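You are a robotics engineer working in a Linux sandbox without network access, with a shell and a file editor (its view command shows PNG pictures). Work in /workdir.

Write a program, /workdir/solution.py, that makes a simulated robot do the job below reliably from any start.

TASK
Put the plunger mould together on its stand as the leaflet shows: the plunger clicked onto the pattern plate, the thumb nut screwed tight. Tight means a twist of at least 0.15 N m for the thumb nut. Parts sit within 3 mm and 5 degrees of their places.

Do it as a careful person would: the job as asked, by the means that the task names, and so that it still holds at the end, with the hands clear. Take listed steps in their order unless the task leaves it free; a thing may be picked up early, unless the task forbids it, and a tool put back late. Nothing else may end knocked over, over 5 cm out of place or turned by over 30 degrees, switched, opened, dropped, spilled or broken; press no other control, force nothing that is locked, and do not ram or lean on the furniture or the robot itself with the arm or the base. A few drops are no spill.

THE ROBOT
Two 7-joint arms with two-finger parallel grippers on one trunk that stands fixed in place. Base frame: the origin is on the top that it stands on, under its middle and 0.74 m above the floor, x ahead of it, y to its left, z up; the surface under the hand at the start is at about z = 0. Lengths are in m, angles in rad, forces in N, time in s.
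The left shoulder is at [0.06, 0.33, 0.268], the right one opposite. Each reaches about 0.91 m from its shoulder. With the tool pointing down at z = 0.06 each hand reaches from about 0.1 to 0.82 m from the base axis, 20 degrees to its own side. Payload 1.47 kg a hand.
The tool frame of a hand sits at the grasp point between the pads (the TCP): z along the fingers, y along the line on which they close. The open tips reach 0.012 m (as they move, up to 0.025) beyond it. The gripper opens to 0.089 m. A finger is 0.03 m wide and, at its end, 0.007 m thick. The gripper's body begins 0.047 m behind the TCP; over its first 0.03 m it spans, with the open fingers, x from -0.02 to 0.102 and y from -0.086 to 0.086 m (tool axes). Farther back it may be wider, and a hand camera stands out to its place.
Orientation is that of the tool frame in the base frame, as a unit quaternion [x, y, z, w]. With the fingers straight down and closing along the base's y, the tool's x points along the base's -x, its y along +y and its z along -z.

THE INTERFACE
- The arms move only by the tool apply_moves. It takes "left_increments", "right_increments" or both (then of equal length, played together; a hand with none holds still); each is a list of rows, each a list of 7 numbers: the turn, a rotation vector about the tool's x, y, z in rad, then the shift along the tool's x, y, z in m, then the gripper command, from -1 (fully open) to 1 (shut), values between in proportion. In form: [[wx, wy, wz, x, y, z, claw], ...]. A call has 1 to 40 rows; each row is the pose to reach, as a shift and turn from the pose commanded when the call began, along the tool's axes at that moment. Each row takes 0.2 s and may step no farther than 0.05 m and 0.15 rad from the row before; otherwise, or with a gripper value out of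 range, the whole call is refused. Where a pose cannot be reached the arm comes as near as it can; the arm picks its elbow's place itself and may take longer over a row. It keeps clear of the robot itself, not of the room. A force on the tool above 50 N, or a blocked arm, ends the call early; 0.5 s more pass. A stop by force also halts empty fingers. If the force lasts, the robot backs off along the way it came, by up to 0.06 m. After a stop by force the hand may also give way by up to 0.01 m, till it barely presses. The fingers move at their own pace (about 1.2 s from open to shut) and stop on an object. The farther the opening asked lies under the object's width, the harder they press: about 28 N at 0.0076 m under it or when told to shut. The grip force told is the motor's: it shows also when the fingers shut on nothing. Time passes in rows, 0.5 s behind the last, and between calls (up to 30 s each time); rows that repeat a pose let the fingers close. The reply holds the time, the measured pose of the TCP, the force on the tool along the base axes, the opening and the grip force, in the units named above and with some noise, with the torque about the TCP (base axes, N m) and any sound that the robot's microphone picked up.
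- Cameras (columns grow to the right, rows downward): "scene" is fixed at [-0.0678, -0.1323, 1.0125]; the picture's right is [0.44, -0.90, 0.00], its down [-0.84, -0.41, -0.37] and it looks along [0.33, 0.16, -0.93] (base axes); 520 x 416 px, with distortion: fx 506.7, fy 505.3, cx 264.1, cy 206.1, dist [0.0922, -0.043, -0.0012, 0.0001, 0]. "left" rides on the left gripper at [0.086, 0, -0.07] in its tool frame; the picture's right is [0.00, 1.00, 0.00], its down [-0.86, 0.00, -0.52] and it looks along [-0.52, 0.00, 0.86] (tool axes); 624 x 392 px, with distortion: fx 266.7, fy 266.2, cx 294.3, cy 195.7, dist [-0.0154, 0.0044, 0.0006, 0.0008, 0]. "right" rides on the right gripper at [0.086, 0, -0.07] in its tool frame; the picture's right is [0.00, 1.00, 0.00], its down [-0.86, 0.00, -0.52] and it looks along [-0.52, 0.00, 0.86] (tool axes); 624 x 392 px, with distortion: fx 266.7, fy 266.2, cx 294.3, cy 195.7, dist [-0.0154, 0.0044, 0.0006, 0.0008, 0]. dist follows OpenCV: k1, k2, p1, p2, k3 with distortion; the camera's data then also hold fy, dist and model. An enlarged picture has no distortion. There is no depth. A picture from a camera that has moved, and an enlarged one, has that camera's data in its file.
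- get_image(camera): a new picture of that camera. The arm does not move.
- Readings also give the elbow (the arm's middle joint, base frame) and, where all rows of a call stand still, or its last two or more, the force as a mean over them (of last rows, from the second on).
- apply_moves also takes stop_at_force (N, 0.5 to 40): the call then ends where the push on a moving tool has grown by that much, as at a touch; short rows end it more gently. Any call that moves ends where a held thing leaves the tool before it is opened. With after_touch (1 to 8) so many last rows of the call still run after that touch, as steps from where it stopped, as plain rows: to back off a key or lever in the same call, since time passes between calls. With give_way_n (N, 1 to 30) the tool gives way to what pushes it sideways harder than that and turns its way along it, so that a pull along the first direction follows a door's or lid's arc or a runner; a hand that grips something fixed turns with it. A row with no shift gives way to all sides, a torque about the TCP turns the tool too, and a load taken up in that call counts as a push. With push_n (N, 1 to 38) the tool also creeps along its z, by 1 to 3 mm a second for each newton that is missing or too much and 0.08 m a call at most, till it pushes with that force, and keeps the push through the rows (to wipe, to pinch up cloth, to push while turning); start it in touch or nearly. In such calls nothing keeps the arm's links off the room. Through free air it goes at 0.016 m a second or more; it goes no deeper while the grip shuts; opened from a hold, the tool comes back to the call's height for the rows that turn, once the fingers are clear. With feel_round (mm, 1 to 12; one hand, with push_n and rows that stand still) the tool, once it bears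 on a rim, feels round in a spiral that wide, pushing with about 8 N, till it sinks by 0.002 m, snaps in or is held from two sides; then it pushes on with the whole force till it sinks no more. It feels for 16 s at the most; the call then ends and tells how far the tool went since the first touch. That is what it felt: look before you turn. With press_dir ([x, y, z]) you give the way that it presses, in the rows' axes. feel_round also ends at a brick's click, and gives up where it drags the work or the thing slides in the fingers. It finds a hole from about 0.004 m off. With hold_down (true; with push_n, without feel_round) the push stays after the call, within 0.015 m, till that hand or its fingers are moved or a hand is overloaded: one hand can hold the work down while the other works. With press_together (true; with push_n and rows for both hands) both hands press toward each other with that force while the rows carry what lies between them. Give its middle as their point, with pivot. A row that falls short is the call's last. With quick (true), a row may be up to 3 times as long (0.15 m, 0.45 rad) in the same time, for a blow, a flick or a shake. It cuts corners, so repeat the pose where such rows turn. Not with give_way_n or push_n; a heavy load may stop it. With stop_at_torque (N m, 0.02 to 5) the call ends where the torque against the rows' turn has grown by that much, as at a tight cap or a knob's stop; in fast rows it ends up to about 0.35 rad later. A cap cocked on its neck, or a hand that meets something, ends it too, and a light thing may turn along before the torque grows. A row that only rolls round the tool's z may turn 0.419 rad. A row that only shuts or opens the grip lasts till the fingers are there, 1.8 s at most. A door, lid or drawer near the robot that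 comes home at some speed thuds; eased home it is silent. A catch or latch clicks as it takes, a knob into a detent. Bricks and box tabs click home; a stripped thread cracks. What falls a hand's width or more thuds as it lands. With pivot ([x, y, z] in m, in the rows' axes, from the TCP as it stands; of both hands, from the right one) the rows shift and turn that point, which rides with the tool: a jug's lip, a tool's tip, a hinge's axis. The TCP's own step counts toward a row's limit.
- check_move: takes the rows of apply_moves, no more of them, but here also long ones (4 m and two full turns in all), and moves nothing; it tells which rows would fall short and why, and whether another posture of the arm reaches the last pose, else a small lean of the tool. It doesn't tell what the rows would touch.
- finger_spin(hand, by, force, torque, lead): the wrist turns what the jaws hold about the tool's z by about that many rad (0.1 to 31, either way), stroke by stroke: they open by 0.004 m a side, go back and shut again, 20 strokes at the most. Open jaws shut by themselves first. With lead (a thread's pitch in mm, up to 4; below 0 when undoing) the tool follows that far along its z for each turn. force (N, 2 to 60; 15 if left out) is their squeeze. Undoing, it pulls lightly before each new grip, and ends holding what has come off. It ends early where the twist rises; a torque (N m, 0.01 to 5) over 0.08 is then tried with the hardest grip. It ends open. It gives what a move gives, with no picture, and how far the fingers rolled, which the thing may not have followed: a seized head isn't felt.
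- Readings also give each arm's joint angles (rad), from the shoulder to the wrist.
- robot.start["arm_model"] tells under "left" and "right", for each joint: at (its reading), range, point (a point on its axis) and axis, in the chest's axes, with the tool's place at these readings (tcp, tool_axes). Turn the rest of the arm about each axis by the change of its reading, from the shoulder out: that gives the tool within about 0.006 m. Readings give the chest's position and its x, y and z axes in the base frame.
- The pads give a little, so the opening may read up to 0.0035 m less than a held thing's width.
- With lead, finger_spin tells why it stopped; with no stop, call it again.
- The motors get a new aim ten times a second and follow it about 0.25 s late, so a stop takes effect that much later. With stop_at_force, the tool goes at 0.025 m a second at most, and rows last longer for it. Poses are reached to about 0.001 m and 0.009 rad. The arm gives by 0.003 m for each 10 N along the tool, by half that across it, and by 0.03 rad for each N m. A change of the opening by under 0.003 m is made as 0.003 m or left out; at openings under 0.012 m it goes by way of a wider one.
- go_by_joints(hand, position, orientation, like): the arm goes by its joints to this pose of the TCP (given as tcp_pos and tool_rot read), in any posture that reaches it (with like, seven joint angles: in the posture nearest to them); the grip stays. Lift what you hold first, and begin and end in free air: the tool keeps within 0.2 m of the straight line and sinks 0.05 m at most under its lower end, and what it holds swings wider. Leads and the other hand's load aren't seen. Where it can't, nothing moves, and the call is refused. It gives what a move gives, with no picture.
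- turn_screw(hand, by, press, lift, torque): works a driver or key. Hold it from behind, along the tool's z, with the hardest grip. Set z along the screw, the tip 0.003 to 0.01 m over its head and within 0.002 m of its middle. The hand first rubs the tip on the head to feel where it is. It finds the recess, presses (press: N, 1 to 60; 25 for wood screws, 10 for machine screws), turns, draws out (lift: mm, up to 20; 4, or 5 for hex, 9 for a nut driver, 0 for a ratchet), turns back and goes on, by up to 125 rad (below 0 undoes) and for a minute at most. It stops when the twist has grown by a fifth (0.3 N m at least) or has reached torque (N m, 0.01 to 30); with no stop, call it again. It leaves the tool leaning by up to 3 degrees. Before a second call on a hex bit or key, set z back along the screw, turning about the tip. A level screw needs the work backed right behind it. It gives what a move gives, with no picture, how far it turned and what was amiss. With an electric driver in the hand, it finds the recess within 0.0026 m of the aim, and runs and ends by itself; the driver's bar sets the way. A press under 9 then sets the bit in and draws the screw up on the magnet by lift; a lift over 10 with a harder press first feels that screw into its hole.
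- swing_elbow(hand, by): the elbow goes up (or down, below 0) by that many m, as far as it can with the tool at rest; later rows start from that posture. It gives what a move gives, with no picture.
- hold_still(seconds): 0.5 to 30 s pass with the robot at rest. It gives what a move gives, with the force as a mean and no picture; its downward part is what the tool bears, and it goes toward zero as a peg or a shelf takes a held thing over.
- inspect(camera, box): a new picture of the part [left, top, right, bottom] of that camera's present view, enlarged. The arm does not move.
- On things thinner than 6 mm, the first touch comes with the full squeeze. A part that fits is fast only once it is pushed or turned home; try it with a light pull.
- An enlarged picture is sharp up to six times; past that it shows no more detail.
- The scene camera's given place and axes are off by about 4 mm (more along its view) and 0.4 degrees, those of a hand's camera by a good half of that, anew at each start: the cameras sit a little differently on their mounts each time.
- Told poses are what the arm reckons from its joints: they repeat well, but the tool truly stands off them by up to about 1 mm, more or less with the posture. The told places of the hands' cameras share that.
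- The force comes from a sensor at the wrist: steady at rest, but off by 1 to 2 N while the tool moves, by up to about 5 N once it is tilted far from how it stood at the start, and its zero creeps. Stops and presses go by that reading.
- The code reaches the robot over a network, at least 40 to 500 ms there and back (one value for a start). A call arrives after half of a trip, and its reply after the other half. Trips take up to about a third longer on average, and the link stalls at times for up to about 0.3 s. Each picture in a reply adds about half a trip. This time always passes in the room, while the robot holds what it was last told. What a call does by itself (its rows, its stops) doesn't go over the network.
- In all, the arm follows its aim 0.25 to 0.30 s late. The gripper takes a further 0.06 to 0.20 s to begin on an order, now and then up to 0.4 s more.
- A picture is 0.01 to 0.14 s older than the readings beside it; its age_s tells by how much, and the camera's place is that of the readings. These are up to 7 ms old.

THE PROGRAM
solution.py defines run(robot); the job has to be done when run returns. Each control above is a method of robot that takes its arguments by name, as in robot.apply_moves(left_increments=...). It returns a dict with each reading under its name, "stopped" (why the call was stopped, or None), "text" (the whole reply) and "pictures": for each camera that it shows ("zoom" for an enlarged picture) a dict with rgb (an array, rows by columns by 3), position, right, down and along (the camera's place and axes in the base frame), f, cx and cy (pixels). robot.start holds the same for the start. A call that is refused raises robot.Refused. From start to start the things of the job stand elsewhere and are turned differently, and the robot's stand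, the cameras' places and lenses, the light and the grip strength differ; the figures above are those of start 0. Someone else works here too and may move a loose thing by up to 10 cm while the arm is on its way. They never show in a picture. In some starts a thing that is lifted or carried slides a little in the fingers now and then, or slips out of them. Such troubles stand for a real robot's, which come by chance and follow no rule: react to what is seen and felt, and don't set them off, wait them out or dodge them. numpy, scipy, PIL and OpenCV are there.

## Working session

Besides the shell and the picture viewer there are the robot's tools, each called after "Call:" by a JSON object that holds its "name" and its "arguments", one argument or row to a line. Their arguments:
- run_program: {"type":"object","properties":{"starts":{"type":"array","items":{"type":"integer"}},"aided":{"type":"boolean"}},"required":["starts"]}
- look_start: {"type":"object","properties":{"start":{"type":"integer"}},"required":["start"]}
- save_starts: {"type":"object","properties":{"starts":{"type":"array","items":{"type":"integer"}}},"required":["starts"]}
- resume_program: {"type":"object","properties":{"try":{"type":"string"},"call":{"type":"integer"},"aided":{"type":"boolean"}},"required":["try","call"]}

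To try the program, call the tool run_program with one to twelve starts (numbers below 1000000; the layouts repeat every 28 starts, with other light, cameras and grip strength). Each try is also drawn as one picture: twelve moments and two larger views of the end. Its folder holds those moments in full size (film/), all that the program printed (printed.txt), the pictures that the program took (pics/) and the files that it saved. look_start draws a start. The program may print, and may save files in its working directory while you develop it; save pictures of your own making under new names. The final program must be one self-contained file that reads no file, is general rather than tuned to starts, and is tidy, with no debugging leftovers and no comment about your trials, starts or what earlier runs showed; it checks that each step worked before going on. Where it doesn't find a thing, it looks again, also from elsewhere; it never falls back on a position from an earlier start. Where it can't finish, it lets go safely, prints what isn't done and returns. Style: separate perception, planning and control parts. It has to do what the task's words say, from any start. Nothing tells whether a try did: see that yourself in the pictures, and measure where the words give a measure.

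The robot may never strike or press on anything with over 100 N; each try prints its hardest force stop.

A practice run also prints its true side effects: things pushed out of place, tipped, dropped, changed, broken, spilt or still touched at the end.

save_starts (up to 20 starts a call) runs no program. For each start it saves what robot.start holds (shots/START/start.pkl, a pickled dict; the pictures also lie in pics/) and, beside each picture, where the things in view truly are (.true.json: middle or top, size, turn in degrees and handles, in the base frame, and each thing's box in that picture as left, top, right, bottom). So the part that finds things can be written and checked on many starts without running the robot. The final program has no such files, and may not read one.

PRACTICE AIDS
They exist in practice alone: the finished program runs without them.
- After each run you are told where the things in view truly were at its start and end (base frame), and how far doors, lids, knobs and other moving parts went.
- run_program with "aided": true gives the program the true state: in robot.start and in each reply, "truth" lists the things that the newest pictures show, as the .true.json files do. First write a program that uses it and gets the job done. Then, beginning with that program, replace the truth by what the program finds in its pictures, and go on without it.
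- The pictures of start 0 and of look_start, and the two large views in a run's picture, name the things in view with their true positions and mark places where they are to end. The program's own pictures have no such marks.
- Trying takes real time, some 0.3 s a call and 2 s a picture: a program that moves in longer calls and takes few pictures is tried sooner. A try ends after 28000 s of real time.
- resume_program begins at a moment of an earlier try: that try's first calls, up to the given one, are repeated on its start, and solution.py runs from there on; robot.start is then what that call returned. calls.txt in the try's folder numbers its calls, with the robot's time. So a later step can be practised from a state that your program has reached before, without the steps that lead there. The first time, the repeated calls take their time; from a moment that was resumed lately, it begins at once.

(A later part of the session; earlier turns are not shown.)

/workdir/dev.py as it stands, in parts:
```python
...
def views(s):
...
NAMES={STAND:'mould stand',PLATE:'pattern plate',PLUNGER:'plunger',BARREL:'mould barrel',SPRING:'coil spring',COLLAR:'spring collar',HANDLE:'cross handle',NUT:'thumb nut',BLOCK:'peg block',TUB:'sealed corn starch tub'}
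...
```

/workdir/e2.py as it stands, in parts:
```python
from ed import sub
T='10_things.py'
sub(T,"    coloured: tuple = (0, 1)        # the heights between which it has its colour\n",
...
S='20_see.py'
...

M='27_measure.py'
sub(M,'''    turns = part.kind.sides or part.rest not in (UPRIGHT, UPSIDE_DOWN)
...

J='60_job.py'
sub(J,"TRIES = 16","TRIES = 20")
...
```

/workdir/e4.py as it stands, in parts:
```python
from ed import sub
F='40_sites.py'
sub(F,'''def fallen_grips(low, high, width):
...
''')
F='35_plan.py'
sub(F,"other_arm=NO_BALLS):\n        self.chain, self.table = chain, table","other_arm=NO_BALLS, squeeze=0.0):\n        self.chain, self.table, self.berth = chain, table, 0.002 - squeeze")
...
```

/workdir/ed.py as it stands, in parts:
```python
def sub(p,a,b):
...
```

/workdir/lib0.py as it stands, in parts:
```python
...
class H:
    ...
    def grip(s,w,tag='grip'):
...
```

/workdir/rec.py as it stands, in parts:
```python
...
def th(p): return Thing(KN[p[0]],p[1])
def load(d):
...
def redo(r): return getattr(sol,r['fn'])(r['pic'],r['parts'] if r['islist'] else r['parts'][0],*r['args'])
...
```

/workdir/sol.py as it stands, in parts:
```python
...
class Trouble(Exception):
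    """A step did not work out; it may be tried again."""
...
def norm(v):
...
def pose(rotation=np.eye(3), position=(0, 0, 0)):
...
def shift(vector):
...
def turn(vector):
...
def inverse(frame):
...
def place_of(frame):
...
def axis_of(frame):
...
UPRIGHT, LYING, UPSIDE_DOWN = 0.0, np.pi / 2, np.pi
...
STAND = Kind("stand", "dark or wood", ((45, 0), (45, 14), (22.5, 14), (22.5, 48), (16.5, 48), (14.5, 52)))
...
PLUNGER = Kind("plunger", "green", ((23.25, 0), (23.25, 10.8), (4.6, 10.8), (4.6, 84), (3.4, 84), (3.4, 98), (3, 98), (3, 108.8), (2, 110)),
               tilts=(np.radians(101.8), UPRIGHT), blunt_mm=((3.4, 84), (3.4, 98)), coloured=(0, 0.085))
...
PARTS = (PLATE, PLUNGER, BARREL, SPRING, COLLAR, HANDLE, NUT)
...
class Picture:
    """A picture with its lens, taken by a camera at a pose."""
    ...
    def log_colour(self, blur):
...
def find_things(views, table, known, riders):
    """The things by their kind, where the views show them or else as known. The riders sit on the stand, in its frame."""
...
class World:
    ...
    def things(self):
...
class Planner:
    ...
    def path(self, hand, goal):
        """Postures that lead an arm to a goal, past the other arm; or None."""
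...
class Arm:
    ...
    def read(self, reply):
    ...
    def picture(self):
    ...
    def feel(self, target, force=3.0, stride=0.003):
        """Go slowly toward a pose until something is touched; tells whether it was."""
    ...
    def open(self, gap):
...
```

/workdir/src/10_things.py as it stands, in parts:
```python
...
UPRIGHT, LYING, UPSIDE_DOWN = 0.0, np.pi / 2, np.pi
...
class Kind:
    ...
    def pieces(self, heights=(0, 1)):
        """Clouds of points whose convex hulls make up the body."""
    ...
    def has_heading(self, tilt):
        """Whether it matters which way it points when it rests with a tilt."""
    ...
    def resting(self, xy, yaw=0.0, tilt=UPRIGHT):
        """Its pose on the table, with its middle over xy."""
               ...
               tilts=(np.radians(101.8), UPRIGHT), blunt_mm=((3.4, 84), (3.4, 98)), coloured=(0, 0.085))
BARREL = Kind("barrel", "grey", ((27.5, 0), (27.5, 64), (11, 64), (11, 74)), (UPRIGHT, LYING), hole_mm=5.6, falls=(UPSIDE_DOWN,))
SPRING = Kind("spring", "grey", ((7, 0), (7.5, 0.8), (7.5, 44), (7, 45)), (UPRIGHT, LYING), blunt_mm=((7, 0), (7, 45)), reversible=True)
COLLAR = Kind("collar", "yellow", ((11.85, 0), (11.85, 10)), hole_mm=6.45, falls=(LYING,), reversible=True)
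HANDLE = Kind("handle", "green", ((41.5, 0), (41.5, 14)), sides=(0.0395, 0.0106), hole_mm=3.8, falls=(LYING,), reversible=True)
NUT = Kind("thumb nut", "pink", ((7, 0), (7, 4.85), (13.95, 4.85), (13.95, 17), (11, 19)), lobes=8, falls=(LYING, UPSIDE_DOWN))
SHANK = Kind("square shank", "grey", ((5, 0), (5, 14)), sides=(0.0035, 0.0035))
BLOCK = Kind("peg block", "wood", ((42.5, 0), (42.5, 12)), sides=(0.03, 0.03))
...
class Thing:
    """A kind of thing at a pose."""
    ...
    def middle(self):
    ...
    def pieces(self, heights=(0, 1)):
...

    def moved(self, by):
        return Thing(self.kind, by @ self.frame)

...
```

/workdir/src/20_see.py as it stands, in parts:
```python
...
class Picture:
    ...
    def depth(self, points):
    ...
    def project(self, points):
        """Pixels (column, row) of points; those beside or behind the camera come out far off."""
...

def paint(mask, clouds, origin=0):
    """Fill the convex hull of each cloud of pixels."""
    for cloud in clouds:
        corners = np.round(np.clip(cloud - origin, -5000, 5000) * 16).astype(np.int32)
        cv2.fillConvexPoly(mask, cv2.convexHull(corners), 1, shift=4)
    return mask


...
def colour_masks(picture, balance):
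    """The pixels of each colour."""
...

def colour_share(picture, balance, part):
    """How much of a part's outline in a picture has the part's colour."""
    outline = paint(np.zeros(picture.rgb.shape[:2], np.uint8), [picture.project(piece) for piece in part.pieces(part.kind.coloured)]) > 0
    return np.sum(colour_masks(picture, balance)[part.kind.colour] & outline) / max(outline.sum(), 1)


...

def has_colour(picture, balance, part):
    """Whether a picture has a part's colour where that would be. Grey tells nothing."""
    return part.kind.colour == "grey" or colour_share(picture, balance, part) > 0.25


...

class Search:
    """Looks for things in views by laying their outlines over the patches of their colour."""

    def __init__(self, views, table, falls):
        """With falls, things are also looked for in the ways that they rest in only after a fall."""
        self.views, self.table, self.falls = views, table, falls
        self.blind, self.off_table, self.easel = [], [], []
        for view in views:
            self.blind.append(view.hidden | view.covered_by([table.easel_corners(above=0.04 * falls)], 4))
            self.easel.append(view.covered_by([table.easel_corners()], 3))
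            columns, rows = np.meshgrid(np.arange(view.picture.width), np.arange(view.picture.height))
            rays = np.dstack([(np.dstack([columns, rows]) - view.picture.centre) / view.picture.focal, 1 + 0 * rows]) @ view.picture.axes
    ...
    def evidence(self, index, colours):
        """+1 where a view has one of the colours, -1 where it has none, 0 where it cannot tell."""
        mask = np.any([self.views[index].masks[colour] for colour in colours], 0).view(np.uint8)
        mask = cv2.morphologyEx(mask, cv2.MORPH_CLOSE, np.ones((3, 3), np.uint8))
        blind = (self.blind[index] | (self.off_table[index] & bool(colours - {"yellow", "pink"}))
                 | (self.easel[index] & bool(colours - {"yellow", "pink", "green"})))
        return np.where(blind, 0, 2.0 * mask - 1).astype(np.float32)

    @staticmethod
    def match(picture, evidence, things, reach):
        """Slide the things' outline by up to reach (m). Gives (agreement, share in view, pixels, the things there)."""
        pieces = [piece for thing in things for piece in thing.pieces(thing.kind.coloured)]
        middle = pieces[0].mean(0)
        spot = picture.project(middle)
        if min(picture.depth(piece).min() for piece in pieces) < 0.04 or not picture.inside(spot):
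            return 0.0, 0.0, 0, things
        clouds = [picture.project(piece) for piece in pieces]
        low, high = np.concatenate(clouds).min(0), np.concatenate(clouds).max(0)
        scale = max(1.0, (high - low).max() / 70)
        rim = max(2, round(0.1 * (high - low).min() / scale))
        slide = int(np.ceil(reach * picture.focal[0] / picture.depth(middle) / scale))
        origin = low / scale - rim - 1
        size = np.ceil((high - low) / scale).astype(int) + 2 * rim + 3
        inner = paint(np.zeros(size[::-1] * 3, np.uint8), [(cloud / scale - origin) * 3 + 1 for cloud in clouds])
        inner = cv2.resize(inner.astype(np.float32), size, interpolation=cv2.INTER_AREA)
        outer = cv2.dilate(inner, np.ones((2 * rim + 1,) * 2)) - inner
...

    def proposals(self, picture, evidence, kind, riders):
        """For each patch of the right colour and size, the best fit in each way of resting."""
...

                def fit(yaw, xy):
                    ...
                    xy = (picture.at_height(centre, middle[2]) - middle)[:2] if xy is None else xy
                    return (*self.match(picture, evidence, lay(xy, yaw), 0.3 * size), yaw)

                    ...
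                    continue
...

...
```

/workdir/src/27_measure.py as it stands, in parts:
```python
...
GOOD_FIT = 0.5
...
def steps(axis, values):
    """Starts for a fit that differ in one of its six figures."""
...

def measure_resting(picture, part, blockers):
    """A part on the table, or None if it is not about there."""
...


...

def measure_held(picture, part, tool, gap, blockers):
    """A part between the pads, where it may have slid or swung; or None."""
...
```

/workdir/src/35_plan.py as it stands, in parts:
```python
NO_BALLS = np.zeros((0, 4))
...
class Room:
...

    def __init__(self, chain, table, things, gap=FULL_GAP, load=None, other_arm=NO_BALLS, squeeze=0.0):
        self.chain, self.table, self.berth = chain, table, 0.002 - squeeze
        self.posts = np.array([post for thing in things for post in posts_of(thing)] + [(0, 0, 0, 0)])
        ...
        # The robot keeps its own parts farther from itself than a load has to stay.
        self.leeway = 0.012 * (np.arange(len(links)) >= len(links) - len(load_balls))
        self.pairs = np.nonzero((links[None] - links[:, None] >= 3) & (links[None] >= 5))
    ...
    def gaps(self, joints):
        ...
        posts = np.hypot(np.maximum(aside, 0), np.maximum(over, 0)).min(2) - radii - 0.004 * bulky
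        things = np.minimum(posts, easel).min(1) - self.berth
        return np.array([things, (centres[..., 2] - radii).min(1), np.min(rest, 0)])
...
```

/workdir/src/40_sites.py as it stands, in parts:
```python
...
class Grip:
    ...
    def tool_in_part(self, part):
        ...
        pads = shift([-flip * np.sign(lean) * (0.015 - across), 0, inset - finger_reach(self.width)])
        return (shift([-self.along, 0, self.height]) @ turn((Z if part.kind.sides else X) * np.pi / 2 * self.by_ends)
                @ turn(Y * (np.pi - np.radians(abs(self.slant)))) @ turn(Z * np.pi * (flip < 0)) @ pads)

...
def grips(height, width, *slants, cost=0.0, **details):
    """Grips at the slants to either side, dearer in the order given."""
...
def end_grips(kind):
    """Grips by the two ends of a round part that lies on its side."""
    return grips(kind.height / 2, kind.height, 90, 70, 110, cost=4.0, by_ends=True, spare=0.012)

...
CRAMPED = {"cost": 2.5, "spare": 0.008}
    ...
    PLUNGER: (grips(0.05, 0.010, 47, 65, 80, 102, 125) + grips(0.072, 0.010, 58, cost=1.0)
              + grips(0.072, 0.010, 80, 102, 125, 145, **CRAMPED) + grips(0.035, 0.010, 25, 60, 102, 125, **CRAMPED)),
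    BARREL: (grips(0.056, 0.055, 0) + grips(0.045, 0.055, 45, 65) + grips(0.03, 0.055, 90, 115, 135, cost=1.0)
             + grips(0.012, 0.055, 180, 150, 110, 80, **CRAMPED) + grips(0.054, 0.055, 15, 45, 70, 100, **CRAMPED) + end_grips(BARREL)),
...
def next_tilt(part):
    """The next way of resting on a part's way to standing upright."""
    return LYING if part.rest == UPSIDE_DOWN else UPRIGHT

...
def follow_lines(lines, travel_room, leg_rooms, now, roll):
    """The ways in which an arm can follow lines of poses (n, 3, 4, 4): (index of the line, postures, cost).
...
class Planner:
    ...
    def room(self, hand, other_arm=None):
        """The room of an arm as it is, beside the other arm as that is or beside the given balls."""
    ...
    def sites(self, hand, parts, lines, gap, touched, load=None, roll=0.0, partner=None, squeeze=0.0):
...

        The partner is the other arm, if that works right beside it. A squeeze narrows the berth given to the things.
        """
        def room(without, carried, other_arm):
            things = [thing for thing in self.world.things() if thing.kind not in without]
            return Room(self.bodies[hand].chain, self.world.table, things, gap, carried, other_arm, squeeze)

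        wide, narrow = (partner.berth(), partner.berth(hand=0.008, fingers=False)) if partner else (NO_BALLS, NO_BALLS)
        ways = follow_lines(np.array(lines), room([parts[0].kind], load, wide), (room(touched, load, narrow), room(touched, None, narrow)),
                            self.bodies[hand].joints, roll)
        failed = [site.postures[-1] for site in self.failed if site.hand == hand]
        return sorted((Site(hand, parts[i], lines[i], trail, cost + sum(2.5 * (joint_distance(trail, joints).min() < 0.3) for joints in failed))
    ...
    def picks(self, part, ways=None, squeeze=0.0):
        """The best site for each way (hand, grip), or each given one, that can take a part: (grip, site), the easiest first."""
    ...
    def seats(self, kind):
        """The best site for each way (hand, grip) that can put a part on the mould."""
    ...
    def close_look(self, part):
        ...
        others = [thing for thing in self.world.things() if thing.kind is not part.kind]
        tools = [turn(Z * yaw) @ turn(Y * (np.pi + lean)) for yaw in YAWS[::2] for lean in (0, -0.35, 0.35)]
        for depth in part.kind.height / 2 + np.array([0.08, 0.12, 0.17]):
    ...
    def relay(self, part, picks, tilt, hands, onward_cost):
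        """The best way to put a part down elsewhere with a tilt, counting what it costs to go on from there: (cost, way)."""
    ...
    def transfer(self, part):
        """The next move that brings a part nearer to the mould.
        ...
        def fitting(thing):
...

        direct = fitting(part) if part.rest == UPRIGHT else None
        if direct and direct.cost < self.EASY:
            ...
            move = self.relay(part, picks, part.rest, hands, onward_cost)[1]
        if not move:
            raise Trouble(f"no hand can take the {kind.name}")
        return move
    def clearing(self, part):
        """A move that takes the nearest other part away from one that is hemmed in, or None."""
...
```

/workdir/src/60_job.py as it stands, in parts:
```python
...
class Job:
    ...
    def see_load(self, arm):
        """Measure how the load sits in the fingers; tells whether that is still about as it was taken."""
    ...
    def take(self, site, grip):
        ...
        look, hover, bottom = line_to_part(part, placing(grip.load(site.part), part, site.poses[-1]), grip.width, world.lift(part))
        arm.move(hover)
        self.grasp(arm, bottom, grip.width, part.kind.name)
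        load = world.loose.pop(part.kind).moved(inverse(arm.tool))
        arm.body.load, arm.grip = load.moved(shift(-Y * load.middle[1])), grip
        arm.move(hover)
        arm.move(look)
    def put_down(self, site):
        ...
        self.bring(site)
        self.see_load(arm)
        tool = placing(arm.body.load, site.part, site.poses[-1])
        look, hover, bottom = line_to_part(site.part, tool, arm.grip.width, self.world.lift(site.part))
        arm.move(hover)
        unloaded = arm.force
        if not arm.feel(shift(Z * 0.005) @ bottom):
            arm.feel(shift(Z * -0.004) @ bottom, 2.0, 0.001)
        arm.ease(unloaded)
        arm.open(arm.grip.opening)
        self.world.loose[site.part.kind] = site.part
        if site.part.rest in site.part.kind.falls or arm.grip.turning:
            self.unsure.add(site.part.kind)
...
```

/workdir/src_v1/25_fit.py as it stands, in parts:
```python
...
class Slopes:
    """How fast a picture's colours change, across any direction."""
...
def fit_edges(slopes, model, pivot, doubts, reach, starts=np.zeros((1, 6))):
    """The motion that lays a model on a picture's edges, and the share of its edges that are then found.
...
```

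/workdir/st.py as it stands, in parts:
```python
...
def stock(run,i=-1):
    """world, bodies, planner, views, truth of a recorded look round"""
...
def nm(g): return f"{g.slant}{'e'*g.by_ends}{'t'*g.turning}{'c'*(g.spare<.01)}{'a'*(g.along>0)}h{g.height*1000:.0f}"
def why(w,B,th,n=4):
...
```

```bash
cd /workdir && cat src/25_fit.py; sed -n 1,58p src/20_see.py
```

```text
# =============================================================================
# Perception: measuring close up, by fitting edges
# =============================================================================

def along_polygon(corners, spacing=0.0012):
    """Points on a closed polygon's sides, and the sides' directions."""
    sides = [(np.linspace(a, b, 2 * int(np.clip(norm(b - a) / spacing, 1, 30)) + 1)[1::2], unit(b - a))
             for a, b in zip(corners, np.roll(corners, -1, 0))]
    return np.concatenate([points for points, _ in sides]), np.concatenate([way + 0 * points for points, way in sides])


def edges_of(thing, eye):
    """Points on a thing's edges and on its outline from the eye, with the edges' directions."""
    kind = thing.kind
    eye = (eye - place_of(thing.frame)) @ thing.frame[:3, :3]
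    rings = [kind.ring(*corner) for corner in kind.outline]
    polygons = [ring for ring, corner in zip(rings, kind.outline_mm) if corner not in kind.blunt_mm] + kind.holes()
    for (low, high), corner in zip(itertools.pairwise(rings), kind.outline_mm):
        if high[0, 2] - low[0, 2] > 0.005 and corner not in kind.blunt_mm:
            aside = np.arctan2(np.cross(eye, low - eye)[:, 2], -(low - eye)[:, :2] @ eye[:2])
            polygons += [np.array([low[i], high[i]]) for i in (range(4) if kind.sides else (aside.argmin(), aside.argmax()))]
    found = [along_polygon(polygon) if len(polygon) > 2 else [half[:len(half) // 2] for half in along_polygon(polygon)]
             for polygon in polygons]
    points, ways = (np.concatenate(column) for column in zip(*found))
    return carry(thing.frame, points), ways @ thing.frame[:3, :3].T


def unobstructed(points, eye, things):
    """Which points the eye sees past the things."""
    rays = points[:, None] + unit(eye - points)[:, None] * np.r_[0.0005, 0.001, np.arange(0.002, 0.15, 0.002)][:, None]
    return ~np.any([thing.contains(rays, 0.00015).any(1) for thing in things] + [points[:, 2] < -0.004], 0)


def finger_blocks(tool, gap):
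    """The fingers as things, a little oversize."""
    finger = Kind("finger", "", ((20, 0), (20, 70)), sides=(0.017, 0.008))
    return [Thing(finger, tool @ shift([0, side * (gap / 2 + 0.0072), finger_reach(gap) - 0.069])) for side in (-1, 1)]


class Slopes:
    """How fast a picture's colours change, across any direction."""

    def __init__(self, picture, gaps=0):
        """Gaps up to so many pixels wide, as between a spring's turns, are filled in, and count as a colour of their own."""
        self.picture = picture
        colour, roughness = picture.log_colour(0.9), []
        if gaps:
            disc = cv2.getStructuringElement(cv2.MORPH_ELLIPSE, (int(gaps) | 1,) * 2)
            filled, worn = (cv2.morphologyEx(colour, way, disc) for way in (cv2.MORPH_CLOSE, cv2.MORPH_OPEN))
            rough = cv2.morphologyEx(np.minimum((filled - worn).mean(-1), 0.35), cv2.MORPH_CLOSE, disc)
            colour, roughness = cv2.GaussianBlur(filled, (0, 0), 0.7), [cv2.GaussianBlur(rough, (0, 0), 1)]
        channels = np.dstack([colour.mean(-1), colour[..., 0] - colour[..., 1], colour[..., 2] - colour[..., 1], *roughness])
        self.down, self.right = (np.ascontiguousarray(slope) for slope in np.gradient(channels, axis=(0, 1)))

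    def across(self, pixels, normals):
        """The slope at pixels (n, k, 2) along their normals (n, 2)."""
        return norm(sample(self.right, pixels) * normals[:, None, :1] + sample(self.down, pixels) * normals[:, None, 1:])

    def lay(self, points, ways):
        """The pixels of edge points, and the edges' normals there."""
        pixels = self.picture.project(points)
        return pixels, unit(self.picture.project(points + 1e-4 * ways) - pixels)[:, ::-1] * (1, -1)

    def best_slide(self, points, ways, reach):
        """The shift in pixels, up to reach, that lays most points on edges, and how well."""
        pixels, normals = self.lay(points, ways)
        best = np.zeros(2)
        for span, step, stride in ((reach, 2, max(1, len(points) // 150)), (2, 1, 1)):
            slides = best + np.array(list(itertools.product(np.arange(-(span // step), span // step + 1) * step, repeat=2)))
            slope = self.across(pixels[::stride, None] + slides, normals[::stride])
            merit = (slope ** 2 / (slope ** 2 + 0.02 ** 2)).mean(0)
            best = slides[merit.argmax()]
        return merit.max(), best

    def nearest(self, pixels, normals, reach):
        """For each point, how far along its normal the likeliest edge lies, and that edge's slope."""
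        offsets = np.arange(-2 * reach, 2 * reach + 0.1, 0.5)
        slope = self.across(pixels[:, None] + offsets[:, None] * normals[:, None], normals)
        before, here, after = slope[:, :-2], slope[:, 1:-1], slope[:, 2:]
        merit = (here >= before) * (here > after) * here / (here + 0.02) * np.exp(-0.5 * (offsets[1:-1] / reach) ** 2)
        peak = np.arange(len(pixels)), merit.argmax(1)
        fraction = 0.5 * (before - after)[peak] / np.minimum((before - 2 * here + after)[peak], -1e-9)
        return offsets[1:-1][peak[1]] + 0.5 * np.clip(fraction, -1, 1), here[peak] * (merit[peak] > 0)


def fit_edges(slopes, model, pivot, doubts, reach, starts=np.zeros((1, 6))):
    """The motion that lays a model on a picture's edges, and the share of its edges that are then found.

    The model gives its visible edge points for a motion. The pivot is a frame, and doubts says how far the model
    may have shifted along (m) and turned about (rad) its axes. The search goes reach (m) sideways from each start.
    """
    picture = slopes.picture
    reach = int(reach * picture.focal[0] / picture.depth(place_of(pivot))) + 1

    def motion(state):
        return pivot @ shift(state[:3]) @ turn(state[3:]) @ inverse(pivot)

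    def visible(state, border):
        points, ways = model(motion(state))
        keep = picture.inside(picture.project(points), border) & (norm(np.cross(ways, unit(points - picture.position))) > 0.1)
        return points[keep], ways[keep]

    def refined(state, start, points, normals, offsets, weights):
        here = picture.project(points)
        back = carry(inverse(motion(state)), points)
        rates = np.array([np.sum((picture.project(carry(motion(state + step), back)) - here) * normals, 1) / 1e-5
                          for step in 1e-5 * np.eye(6)]).T
        weights = weights * min(1.0, 60 / max(weights.sum(), 1))
        prior = 1 / np.maximum(doubts, 1e-6) ** 2
        return state + np.linalg.solve(rates.T * weights @ rates + np.diag(prior), rates.T * weights @ offsets - prior * (state - start))

    tries = []
    for start in starts:
        points, ways = visible(start, 0)
        if len(points) > 15:
            tries.append((*slopes.best_slide(points, ways, reach), start, points, ways))
    if not tries:
        return np.eye(4), 0.0
    _, slide, start, points, ways = max(tries, key=lambda found: found[0])
    normals = slopes.lay(points, ways)[1]
    state = refined(start, start, points, normals, normals @ slide, np.ones(len(points)))
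    for window in (4, 3, 3, 2, 1.5, 1.5):
        points, ways = visible(state, 4)
        if len(points) < 15:
            return np.eye(4), 0.0
        pixels, normals = slopes.lay(points, ways)
        offsets, slope = slopes.nearest(pixels, normals, window)
        weights = slope ** 2 / (slope ** 2 + 0.012 ** 2) / (1 + (offsets / (0.6 * window)) ** 2)
        state = refined(state, start, points, normals, offsets, weights)
    return motion(state), np.mean((np.abs(offsets) < 1.6) & (slope > 0.008))


def measure(picture, things, blockers, pivot, doubts, reach, starts=np.zeros((1, 6))):
    """The motion that brings things, as one body, to where a close picture shows them; and how well they fit."""
    def model(motion):
        moved = [thing.moved(motion) for thing in things]
        points, ways = (np.concatenate(column) for column in zip(*(edges_of(thing, picture.position) for thing in moved)))
        keep = unobstructed(points, picture.position, moved + blockers)
        return points[keep], ways[keep]

    gaps = 0.0035 * picture.focal[0] / picture.depth(things[0].middle) if things[0].kind is SPRING else 0
    return fit_edges(Slopes(picture, gaps), model, pivot, np.asarray(doubts), reach, starts)


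# =============================================================================
# Perception: finding the table, the leaflet and the things
# =============================================================================

# Colours as (log red/green, log blue/green), counted from the table's, and how far they stray.
CHROMA = {"pink": (.70, .64, .30), "yellow": (.10, -.70, .18), "green": (-.81, -.15, .25),
          "wood": (.125, -.15, .09), "neutral": (-.11, .21, .10)}
CELL = 0.005
# A hand's camera in its tool frame, as drawn: x to the picture's right, y down the picture, z along the view.
CAMERA = pose(np.transpose([Y, unit(np.array([-.85587, 0, -.51719])), unit(np.array([-.51719, 0, .85587]))]), (0.0857, 0, -0.07))


class Picture:
    """A picture with its lens, taken by a camera at a pose."""

    def __init__(self, data, camera):
        self.rgb = data["rgb"]
        self.height, self.width = self.rgb.shape[:2]
        self.position, self.axes = place_of(camera), camera[:3, :3].T
        self.focal = np.array([data["f"], data.get("fy", data["f"])])
        self.centre = np.array([data["cx"], data["cy"]])
        self.distortion = np.array(data.get("dist", np.zeros(5)), float)

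    def depth(self, points):
        return (points - self.position) @ self.axes[2]

    def project(self, points):
        """Pixels (column, row) of points; those beside or behind the camera come out far off."""
        local = (points - self.position) @ self.axes.T
        xy = np.clip(local[..., :2] / np.maximum(local[..., 2:], 1e-3), -8, 8)
        k1, k2, p1, p2, k3 = self.distortion
        x, y = np.moveaxis(np.clip(xy, -1.5, 1.5), -1, 0)
        r2 = x * x + y * y
        bend = r2 * (k1 + r2 * (k2 + r2 * k3))
        extra = np.stack([x * bend + 2 * p1 * x * y + p2 * (r2 + 2 * x * x),
                          y * bend + 2 * p2 * x * y + p1 * (r2 + 2 * y * y)], -1)
        return (xy + extra) * self.focal + self.centre

    def inside(self, pixels, border=0):
        return np.all((pixels >= border) & (pixels <= np.array([self.width, self.height]) - 1 - border), -1)

    def ray(self, pixel):
        xy = cv2.undistortPoints(np.reshape((pixel - self.centre) / self.focal, (1, 1, 2)), np.eye(3), self.distortion)
        return np.append(xy, 1) @ self.axes

    def at_height(self, pixel, height):
        ray = self.ray(pixel)
        return self.position + ray * (height - self.position[2]) / min(ray[2], -1e-3)

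    def log_colour(self, blur):
        return np.log(cv2.GaussianBlur(self.rgb.astype(np.float32), (0, 0), blur) + 3)


def sample(image, pixels, outside=0.0):
    """The image's values at the pixels (rows, columns, 2)."""
    return cv2.remap(image, pixels.astype(np.float32), None, cv2.INTER_LINEAR, borderValue=(outside,) * 4)
```

```bash
cd /workdir && export OMP_NUM_THREADS=1 OPENBLAS_NUM_THREADS=1 && cat > e5.py <<'EOF'
from ed import sub
import re
F='10_things.py'
sub(F,'lobes=8, falls=(LYING, UPSIDE_DOWN))','lobes=8,\n           coloured=(0.0048, 1), falls=(LYING, UPSIDE_DOWN))')
sub(F,'hole_mm=5.6, falls=(UPSIDE_DOWN,))','hole_mm=5.6,\n              falls=(np.radians(149), UPSIDE_DOWN))')
sub(F,'''    def moved(self, by):''','''    def bare_pieces(self, eye):
        """The pieces that hide some of its colour from an eye."""
        low = self.kind.coloured[0]
        return self.pieces((0, low + 1e-4)) if low and (eye - place_of(self.frame)) @ axis_of(self.frame) < low else []

    def moved(self, by):''')
F='20_see.py'
sub(F,'''def paint(mask, clouds, origin=0):''','''def paint(mask, clouds, value=1):''')
sub(F,'np.clip(cloud - origin, -5000','np.clip(cloud, -5000')
sub(F,'cv2.convexHull(corners), 1, shift=4)','cv2.convexHull(corners), value, shift=4)')
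s=open('src/'+F).read()
a=s.index('def colour_share('); b=s.index('def has_colour(')
s=s[:a]+'''def colour_patch(things, eye, shape, project):
    """Where things show their colours to an eye, in a picture of a shape."""
    patch = paint(np.zeros(shape, np.uint8), [project(piece) for thing in things for piece in thing.pieces(thing.kind.coloured)])
    return paint(patch, [project(piece) for thing in things for piece in thing.bare_pieces(eye)], 0)


def colour_share(picture, balance, part):
    """How much of what should have a part's colour in a picture has it."""
    patch = colour_patch([part], picture.position, picture.rgb.shape[:2], picture.project) > 0
    return np.sum(colour_masks(picture, balance)[part.kind.colour] & patch) / max(patch.sum(), 1)


'''+s[b:]
# match becomes a function of its own
a=s.index('    @staticmethod\n    def match('); b=s.index('    def proposals(')
m=s[a:b]; s=s[:a]+s[b:]
m='\n'.join(l[4:] if l.startswith('    ') else l for l in m.split('\n')[1:]).replace('def match(','def match_colour(')
m=m.replace("inner = paint(np.zeros(size[::-1] * 3, np.uint8), [(cloud / scale - origin) * 3 + 1 for cloud in clouds])",
 "inner = colour_patch(things, picture.position, size[::-1] * 3, lambda piece: (picture.project(piece) / scale - origin) * 3 + 1)")
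m=m.replace('''    clouds = [picture.project(piece) for piece in pieces]
    low, high = np.concatenate(clouds).min(0), np.concatenate(clouds).max(0)
''','''    cloud = picture.project(np.concatenate(pieces))
    low, high = cloud.min(0), cloud.max(0)
''')
s=s.replace('class Search:','''def evidence_of(mask, gaps=3):
    """+1 where a mask is set, once its gaps of so many pixels are filled, and -1 elsewhere."""
    return 2 * cv2.morphologyEx(mask.view(np.uint8), cv2.MORPH_CLOSE, np.ones((gaps, gaps), np.uint8)).astype(np.float32) - 1


'''+m.rstrip('\n')+'\n\n\nclass Search:').replace('self.match(','match_colour(')
open('src/'+F,'w').write(s)
sub(F,'''        mask = np.any([self.views[index].masks[colour] for colour in colours], 0).view(np.uint8)
        mask = cv2.morphologyEx(mask, cv2.MORPH_CLOSE, np.ones((3, 3), np.uint8))
''','''        mask = np.any([self.views[index].masks[colour] for colour in colours], 0)
''')
sub(F,"return np.where(blind, 0, 2.0 * mask - 1).astype(np.float32)","return evidence_of(mask) * ~blind")
F='27_measure.py'
s=open('src/'+F).read()
a=s.index('def measure_resting('); b=s.index('def measure_held(')
s=s[:a]+'''def fit_resting(picture, part, blockers, reach):
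    """A part on the table where the edges fit it best, and how well they do."""
    turns = part.kind.has_heading(part.rest)
    starts = steps(5, (0, -0.08, 0.08, -0.16, 0.16) if turns else (0, -0.2, 0.2, 0.4) if part.kind.lobes else (0,))
    doubts = (0.01, 0.01, 0.0005, 0.003, 0.003, 0.2 if turns or part.kind.lobes else 0)
    motion, share = measure(picture, [part], blockers, shift(part.middle), doubts, reach, starts)
    return part.moved(motion), share


def measure_resting(picture, part, blockers):
    """A part on the table, or None if it is not about there."""
    seen, share = fit_resting(picture, part, blockers, 0.013)
    return seen if share > GOOD_FIT else None


def measure_fallen(picture, part, blockers, balance):
    """A part that rests about there in any of its ways, or None. Its colour proposes the poses, and its edges settle them."""
    kind, best_merit, best = part.kind, GOOD_FIT, None
    evidence = evidence_of(colour_masks(picture, balance)[kind.colour], spring_gaps(picture, part) or 3)
    for tilt in kind.tilts + kind.falls:
        yaws = np.arange(0, np.pi if kind.reversible else 2 * np.pi, 0.15) if kind.has_heading(tilt) else [0]
        matches = [match_colour(picture, evidence, [Thing(kind, kind.resting(part.middle, yaw, tilt))], 0.022) for yaw in yaws]
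        merits = np.array([match[0] for match in matches])
        peaks = [i for i in np.argsort(-merits) if merits[i] >= max(merits[i - 1], merits[(i + 1) % len(merits)])]
        for guess in (matches[i][3][0] for i in peaks[:3]):
            seen, share = fit_resting(picture, guess, blockers, 0.004)
            merit = share + match_colour(picture, evidence, [seen], 0.0005)[0] - 0.5 - 60 * abs(seen.middle[2] - guess.middle[2])
            if DEBUG: print('   ', round(np.degrees(tilt)), round(np.degrees(seen.yaw)), f'{share:.2f} {match_colour(picture, evidence, [seen], 0.0005)[0]:.2f} {(seen.middle[2] - guess.middle[2])*1000:.1f} => {merit:.2f}')
            if share > 0.8 * GOOD_FIT and merit > best_merit:
                best_merit, best = merit, seen
    return best
DEBUG = False


'''+s[b:]
open('src/'+F,'w').write(s)
F='25_fit.py'
sub(F,'''    gaps = 0.0035 * picture.focal[0] / picture.depth(things[0].middle) if things[0].kind is SPRING else 0
    return fit_edges(Slopes(picture, gaps), model''','''    return fit_edges(Slopes(picture, spring_gaps(picture, things[0])), model''')
sub(F,'''def measure(picture, things''','''def spring_gaps(picture, thing):
    """The width in pixels of the gaps between a spring's turns; 0 for any other thing."""
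    return int(0.0035 * picture.focal[0] / picture.depth(thing.middle)) | 1 if thing.kind is SPRING else 0


def measure(picture, things''')
sub(F,"(int(gaps) | 1,) * 2","(gaps, gaps)")
EOF
python e5.py && python build.py && cat > t_fal.py <<'EOF'
from rec import *
import time,sys
runs=sorted(d for p in sys.argv[1].split(',') for d in glob.glob('runs/'+p)); runs=runs[int(sys.argv[2])::int(sys.argv[3])]
seenk=set(); n=0; t0=time.time()
for d in runs:
    for r in load(d):
        if r['fn']!='measure_fallen': continue
        k=r['parts'][0].kind; T=r['truth'].get(NAMES[k])
        if not T: continue
        key=(d,k.name,tuple(np.round(T['centre'],2)))
        if sum(x==key for x in seenk if 0) or (key,3) in seenk: continue
        seenk.add((key,1+max([c for kk,c in seenk if kk==key],default=0)))
        out=redo(r); n+=1
        tt=T['tilt']
        if k.reversible: tt=min(tt,180-tt)
        if out is None: print(d[5:],r['n'],k.name,'NONE',tt); continue
        e=(out.middle-T['centre'])*1000; ot=np.degrees(out.tilt)
        if norm(e)>3.5 or abs(ot-tt)>8: print(d[5:],r['n'],k.name,e.round(1),round(ot),tt)
print(n,'cases',round(time.time()-t0),'s')
EOF
(python t_fal.py "040_*" 0 2 > o1.txt 2>&1 & python t_fal.py "040_*" 1 2 > o2.txt 2>&1; wait); cat o1.txt o2.txt
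```

```text
31 cases 44 s
040_start99 238 spring NONE 90
43 cases 57 s
```

```bash
cd /workdir && export OMP_NUM_THREADS=1 OPENBLAS_NUM_THREADS=1 && python - <<'EOF'
from rec import *
sol.DEBUG=True
def get(run,n): return [r for r in load('runs/'+run) if r['n']==n][0]
ims=[]
for run,n in(('040_start99',238),('040_start99',267),('040_start103',62),('040_start99',694),('040_start111',59),('040_start106',408)):
    r=get(run,n); print(run,n,r['parts'][0].kind.name,r['truth'][NAMES[r['parts'][0].kind]]['tilt']); 
    import io,contextlib
    f=io.StringIO()
    with contextlib.redirect_stdout(f): redo(r)
    print(' |'.join(sorted((l.strip() for l in f.getvalue().splitlines()),key=lambda l:-float(l.split()[-1]))[:4]))
r=get('040_start99',238); p=r['pic']; g=spring_gaps(p,r['parts'][0]); S=Slopes(p,g)
m=colour_masks(p,r['args'][1])['grey']
sl=np.clip(np.sqrt((S.down**2+S.right**2).sum(-1))*4000,0,255).astype(np.uint8)
im=np.hstack([p.rgb,np.dstack([(evidence_of(m,g)>0)*255]*3).astype(np.uint8),np.dstack([sl]*3)]); cv2.imwrite('v/a.png',cv2.resize(im[...,::-1],None,fx=.5,fy=.5,interpolation=cv2.INTER_AREA)); print(g,p.rgb.shape)
EOF
```

```text
040_start99 238 spring 90
90 63 0.61 0.34 -2.0 => 0.33 |90 156 0.35 0.26 -0.4 => 0.09 |90 167 0.34 0.25 -0.2 => 0.08 |0 0 0.26 0.17 0.1 => -0.07
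040_start99 267 spring 90
90 63 0.61 0.80 -1.5 => 0.82 |0 0 0.23 0.31 0.2 => 0.03 |90 154 0.34 0.16 0.1 => 0.00 |90 133 0.27 0.12 -0.1 => -0.11
040_start103 62 pattern plate 0
0 0 0.91 0.98 0.9 => 1.34 |180 0 0.58 0.95 -0.3 => 1.02 |90 53 0.41 0.45 0.1 => 0.35 |90 142 0.38 0.44 -0.1 => 0.31
040_start99 694 thumb nut 180
180 18 0.61 0.86 0.2 => 0.96 |0 18 0.72 0.64 -1.5 => 0.77 |90 -137 0.41 0.18 0.3 => 0.07 |90 -101 0.39 0.17 0.2 => 0.05
040_start111 59 pattern plate 180
180 0 1.00 0.99 0.8 => 1.44 |0 0 0.67 0.82 -0.4 => 0.96 |90 -133 0.76 0.34 0.0 => 0.60 |90 -102 0.68 0.43 -0.3 => 0.59
040_start106 408 thumb nut 0
0 11 0.92 0.95 0.4 => 1.35 |180 11 0.65 0.67 2.1 => 0.69 |90 -42 0.46 0.53 -0.1 => 0.48 |90 34 0.38 0.53 -0.2 => 0.40
21 (388, 624, 3)
```

View /workdir/v/a.png

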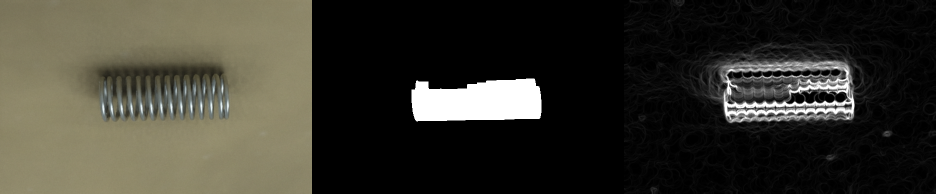

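```bash
cd /workdir && export OMP_NUM_THREADS=1 OPENBLAS_NUM_THREADS=1 && cat > t_spr3.py <<'EOF'
from rec import *
import os
if not os.path.exists('spr.pkl'):
    R=[r for d in sorted(glob.glob('runs/03[3-9]_*')+glob.glob('runs/040*')) if os.path.exists(d+'/rec.pkl') for r in load(d) if r['parts'][0].kind is SPRING and r['fn'] in('measure_resting','measure_fallen') and 'coil spring' in r['truth']]
    out=[]; keys=set()
    for r in R:
        T=r['truth']['coil spring']; key=(r['dir'],tuple(np.round(T['centre'],2)),tuple(np.round(r['pic'].position,2)))
        if key in keys: continue
        keys.add(key); p=r['pic']; part=r['parts'][0]
        if r['fn']=='measure_fallen':
            part=redo(r)
            if part is None: continue
        if norm(part.middle-T['centre'])>.012: continue
        out.append((r['dir'],r['n'],p.rgb,p.position,p.axes,p.focal,p.centre,part.frame,[(t.kind.name,t.frame) for t in r['args'][0]],T))
    pickle.dump(out,open('spr.pkl','wb'))
D=pickle.load(open('spr.pkl','rb'))
def variant(v):
    def init(self,picture,gaps=0):
        self.picture=picture; colour=picture.log_colour(0.9)
        disc=cv2.getStructuringElement(cv2.MORPH_ELLIPSE,(gaps,gaps))
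        filled,worn=(cv2.morphologyEx(colour,way,disc) for way in(cv2.MORPH_CLOSE,cv2.MORPH_OPEN))
        rough=cv2.GaussianBlur(cv2.morphologyEx(np.minimum((filled-worn).mean(-1),.35),cv2.MORPH_CLOSE,disc),(0,0),1)
        c=cv2.GaussianBlur(filled,(0,0),.7)
        blue=colour[...,2]-colour[...,0]; bg=np.median(blue); blue=cv2.GaussianBlur(cv2.morphologyEx(np.clip(blue-bg,.06,.24),cv2.MORPH_CLOSE,disc),(0,0),1)
        ch={'a':[c.mean(-1),c[...,0]-c[...,1],c[...,2]-c[...,1],rough],'b':[c[...,0]-c[...,1],c[...,2]-c[...,1],rough],'c':[blue,blue],'d':[blue,rough*.5],'e':[blue,rough*.5,c.mean(-1)*.15]}[v]
        self.down,self.right=(np.ascontiguousarray(s) for s in np.gradient(np.dstack(ch),axis=(0,1)))
    Slopes.__init__=init
rg=np.random.default_rng(0)
for v in sys.argv[1]:
    variant(v); res={0:[],1:[]}
    for d,n,rgb,pos,axes,f,c,fr,bl,T in D:
        p=Picture({'rgb':rgb,'f':f[0],'cx':c[0],'cy':c[1]},pose(axes.T,pos)); part=Thing(SPRING,fr)
        s,share=fit_resting(p,part,[th(b) for b in bl],.013); e=(s.middle-T['centre'])*1000; ly=int(part.rest>0); al=e@axis_of(s.frame)
        res[ly].append((share,norm((e-al*axis_of(s.frame))[:2]),abs(al)))
    for ly in res:
        a=np.array(res[ly]); print(v,'lying' if ly else 'upright',len(a),'share min,10%,med',np.quantile(a[:,0],[0,.1,.5]).round(2),'across med,90%,max',np.quantile(a[:,1],[.5,.9,1]).round(1),'along',np.quantile(a[:,2],[.5,.9,1]).round(1))
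EOF
python t_spr3.py abcde
```

```text
a upright 36 share min,10%,med [0.61 0.65 0.79] across med,90%,max [0.7 1.1 1.6] along [0.9 1.6 2. ]
a lying 27 share min,10%,med [0.52 0.56 0.66] across med,90%,max [0.6 2.5 4.5] along [0.8 2.8 3.5]
b upright 36 share min,10%,med [0.56 0.68 0.8 ] across med,90%,max [0.7 1.3 3. ] along [0.5 1.3 1.4]
b lying 27 share min,10%,med [0.45 0.51 0.59] across med,90%,max [0.7 2.4 5. ] along [0.9 2.8 3.6]
c upright 36 share min,10%,med [0.45 0.63 0.77] across med,90%,max [0.6 1.6 2.1] along [0.3 0.7 1. ]
c lying 27 share min,10%,med [0.29 0.37 0.43] across med,90%,max [0.8 2.2 4.7] along [0.9 2.2 2.7]
d upright 36 share min,10%,med [0.49 0.71 0.79] across med,90%,max [0.5 1.5 2.1] along [0.3 0.7 0.9]
d lying 27 share min,10%,med [0.35 0.4  0.52] across med,90%,max [ 0.8  2.2 19. ] along [ 0.9  2.1 14.3]
e upright 36 share min,10%,med [0.55 0.77 0.84] across med,90%,max [0.5 1.5 2. ] along [0.4 0.6 0.9]
e lying 27 share min,10%,med [0.4  0.45 0.55] across med,90%,max [0.7 2.1 3.4] along [0.8 2.1 2.8]
```

```bash
cd /workdir && export OMP_NUM_THREADS=1 OPENBLAS_NUM_THREADS=1 && cat > t_stock.py <<'EOF'
from st import *
import glob
runs=sorted(d[5:] for p in sys.argv[1].split(',') for d in glob.glob('runs/'+p))[int(sys.argv[2])::int(sys.argv[3])]
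n=0; t0=time.time()
for run in runs:
    N=len(pickle.load(open(f'runs/{run}/stock.pkl','rb'))); last=None; rep=0
    for i in range(N):
        w,B,P,V,T=stock(run,i); key=(len(w.mould),tuple(np.round([T[NAMES[k]]['centre'] for k in PARTS if NAMES[k] in T],2).ravel()))
        rep=rep+1 if key==last else 0; last=key
        if rep>3: continue
        st=w.mould[STAND]; riders=[p.moved(inverse(st.frame)) for k,p in w.mould.items() if k is not STAND]
        nxt=[k for k in PARTS if k not in w.mould][:1]
        known={k:t for k,t in {**w.loose,**w.mould}.items() if k not in nxt}
        F=find_things(V,w.table,known,riders); n+=1; m=''
        for k in PARTS:
            if k in w.mould or NAMES[k] not in T: continue
            t=T[NAMES[k]]; e=norm(F[k].middle-t['centre'])*1000 if k in F else 999
            if e>8: m+=f" {k.name}: {e:.0f} tilt {t['tilt']} at {np.round(t['centre'],2)}"
        if m: print(run,i,m,flush=True)
print(n,'cases',round(time.time()-t0),'s')
EOF
(python t_stock.py "040_*" 0 2 > o1.txt 2>&1 & python t_stock.py "040_*" 1 2 > o2.txt 2>&1; wait); cat o1.txt o2.txt
```

```text
040_start110 1  collar: 9 tilt 0 at [ 0.21 -0.35  0.  ]
36 cases 143 s
040_start104 2  collar: 12 tilt 0 at [ 0.08 -0.11  0.  ]
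040_start104 4  collar: 11 tilt 0 at [ 0.08 -0.11  0.  ]
040_start104 6  collar: 11 tilt 0 at [ 0.08 -0.11  0.  ]
040_start111 0  collar: 10 tilt 0 at [0.07 0.06 0.  ]
040_start111 3  collar: 11 tilt 0 at [0.07 0.06 0.  ]
040_start111 4  collar: 10 tilt 0 at [0.07 0.06 0.  ]
040_start99 0  collar: 9 tilt 0 at [0.16 0.04 0.  ]
040_start99 1  collar: 9 tilt 0 at [0.16 0.04 0.  ]
040_start99 6  collar: 9 tilt 0 at [0.16 0.04 0.  ]
040_start99 8  collar: 9 tilt 0 at [0.17 0.04 0.  ]
040_start99 15  thumb nut: 999 tilt 90 at [-0.56 -0.87 -0.73]
040_start99 16  thumb nut: 999 tilt 90 at [-0.56 -0.87 -0.73]
040_start99 17  thumb nut: 999 tilt 90 at [-0.56 -0.87 -0.73]
040_start99 18  thumb nut: 999 tilt 90 at [-0.56 -0.87 -0.73]
56 cases 177 s
```

```bash
cd /workdir && export OMP_NUM_THREADS=1 OPENBLAS_NUM_THREADS=1 && cat > e6.py <<'EOF'
from ed import sub
import re
F='27_measure.py'
s=open('src/'+F).read(); s=re.sub(r"            if DEBUG.*\n","",s).replace("DEBUG = False\n",""); open('src/'+F,'w').write(s)
F='35_plan.py'
sub(F,'''other_arm=NO_BALLS, squeeze=0.0):
        self.chain, self.table, self.berth = chain, table, 0.002 - squeeze''','''other_arm=NO_BALLS, squeeze=False):
        """With a squeeze, the berths go down to where the fingers may just touch, or the robot may hold them back."""
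        self.chain, self.table = chain, table
        self.thing_berth = -0.005 if squeeze else 0.002''')
sub(F,"min(1) - self.berth","min(1) - self.thing_berth")
sub(F,"self.leeway = 0.012 * (np.arange(len(links)) >= len(links) - len(load_balls))",
      "self.leeway = 0.012 * (np.arange(len(links)) >= len(links) - len(load_balls)) + 0.014 * squeeze * (links == 7)")
F='40_sites.py'
s=open('src/'+F).read().replace("squeeze=0.0","squeeze=False"); open('src/'+F,'w').write(s)
sub(F," A squeeze narrows the berth given to the things.","")
sub(F,"def room(without, carried, other_arm):","def room(without, carried, other_arm, tight):")
sub(F,"things, gap, carried, other_arm, squeeze)","things, gap, carried, other_arm, tight)")
sub(F,'''        ways = follow_lines(np.array(lines), room([parts[0].kind], load, wide), (room(touched, load, narrow), room(touched, None, narrow)),
                            self.bodies[hand].joints, roll)
''','''        legs = [room(touched, carried, narrow, squeeze) for carried in (load, None)]
        ways = follow_lines(np.array(lines), room([parts[0].kind], load, wide, False), legs, self.bodies[hand].joints, roll)
''')
s=open('src/'+F).read()
a=s.index("        direct = fitting(part) if"); b=s.index("        if not move:\n            raise Trouble(f\"no hand can take")
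s=s[:a]+'''        def by_table(picks):
            hands = [min(seats, key=lambda way: seats[way].cost + way[1].cost)[0]] + [pick.hand for _, pick in picks[:1]]
            cost, move = self.relay(part, picks, next_tilt(part), hands, onward_cost)
            if direct and direct.cost < cost + 2:
                return direct
            return move if move or part.rest == UPRIGHT else self.relay(part, picks, part.rest, hands, onward_cost)[1]

        direct = fitting(part) if part.rest == UPRIGHT else None
        if direct and direct.cost < self.EASY:
            return direct
        move = by_table(self.picks(part)) or self.clearing(part) or by_table(self.picks(part, squeeze=True))
'''+s[b:]
open('src/'+F,'w').write(s)
sub(F,"return LYING if part.rest == UPSIDE_DOWN else UPRIGHT","return LYING if part.rest > 0.75 * np.pi else UPRIGHT")
sub(F,'''        return (shift([-self.along, 0, self.height]) @ turn((Z if part.kind.sides else X) * np.pi / 2 * self.by_ends)
''','''        back = -np.copysign(self.along, lean + 1e-6) * np.array([np.cos(tilt), 0, np.sin(tilt)])
        return (shift(Z * self.height) @ turn((Z if part.kind.sides else X) * np.pi / 2 * self.by_ends) @ shift(back)
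''')
sub(F,'''    return grips(kind.height / 2, kind.height, 90, 70, 110, cost=4.0, by_ends=True, spare=0.012)''',
'''    ends = functools.partial(grips, kind.height / 2, kind.height, by_ends=True, spare=0.012)
    return ends(90, 70, 110, cost=4.0) + ends(65, 115, cost=7.0, along=0.4 * kind.radius + 0.003)''')
sub(F,'''grips(0.035, 0.010, 25, 60, 102, 125, **CRAMPED)),''','''grips(0.035, 0.010, 25, 60, 102, 125, **CRAMPED)
              + grips(0.006, 0.0465, 102, 125, 145, 75, cost=4.0, spare=0.01)),''')
sub(F,"for lean in (0, -0.35, 0.35)]","for lean in (-0.1, -0.4, 0.15)]")
F='60_job.py'
sub(F,'''        self.see_load(arm)
        tool = placing''','''        steady = self.see_load(arm)
        tool = placing''')
sub(F,'''        arm.move(hover)
        unloaded = arm.force
        if not arm.feel(shift(Z * 0.005) @ bottom):
            arm.feel(shift(Z * -0.004) @ bottom, 2.0, 0.001)
''','''        unloaded = arm.force
        early = arm.feel(hover, 6.0, 0.005) or arm.feel(shift(Z * 0.005) @ bottom)
        if not early:
            arm.feel(shift(Z * -0.004) @ bottom, 2.0, 0.001)
''')
sub(F,"if site.part.rest in site.part.kind.falls or arm.grip.turning:","if early or not steady or site.part.rest in site.part.kind.falls or arm.grip.turning:")
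EOF
python e6.py && python build.py && python - <<'EOF'
from st import *
for run,k in(('040_start103',SPRING),('040_start104',SPRING),('040_start108',PLUNGER),('040_start110',SPRING)):
    w,B,P,V,T=stock(run,6); c=np.array(T[NAMES[k]]['centre']); t=T[NAMES[k]]
    R=[r for r in __import__('rec').load('runs/'+run) if r['fn']=='measure_fallen' and r['parts'][0].kind is k]
    th=__import__('rec').redo(R[-1]) or __import__('rec').redo(R[-2])
    print(run,th.middle.round(3),np.degrees([th.tilt,th.yaw]).round(),c); w.loose[k]=th; t0=time.time()
    try: t=P.transfer(th); print(t.pick.hand,nm(t.grip),t.pick.cost,t.drop.cost,np.degrees(t.drop.part.rest),time.time()-t0)
    except Trouble as e: print(e); why(w,B,th)
EOF
```

```text
040_start103 [0.072 0.23  0.022] [ 0. -0.] [0.071 0.231 0.023]
right -45h30 3.2224592227947895 0.5769407563906963 0.0 12.065261602401733
040_start104 [0.046 0.24  0.007] [ 90. 147.] [0.046 0.24  0.008]
right 35ch40 2.957057602864635 0.588327248885623 0.0 7.887191534042358
040_start108 [0.147 0.29  0.014] [ 102. -164.] [0.147 0.29  0.014]
no hand can take the plunger
    r125h50: -12 robot9@[0.06 0.33 0.14] | -7 robot75@[0.06 0.33 0.11]
    l-125h6: -17 self0-7.12 | -9 self0-7.75
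    r125ch35: -20 things | -15 robot75@[0.06 0.33 0.11]
    l125ch35: -20 things | -2 self0-7.75
040_start110 [-0.078 -0.053  0.007] [ 90. 159.] [-0.077 -0.056  0.008]Traceback (most recent call last):
  File "<stdin>", line 7, in <module>
  File "/workdir/st.py", line 11, in nm
    def nm(g): return f"{g.slant}{'e'*g.by_ends}{'t'*g.turning}{'c'*(g.spare<.01)}{'a'*(g.along>0)}h{g.height*1000:.0f}"
                                                                                   ~~~^^~~~~~~~~~~
TypeError: can't multiply sequence by non-int of type 'numpy.bool'
```

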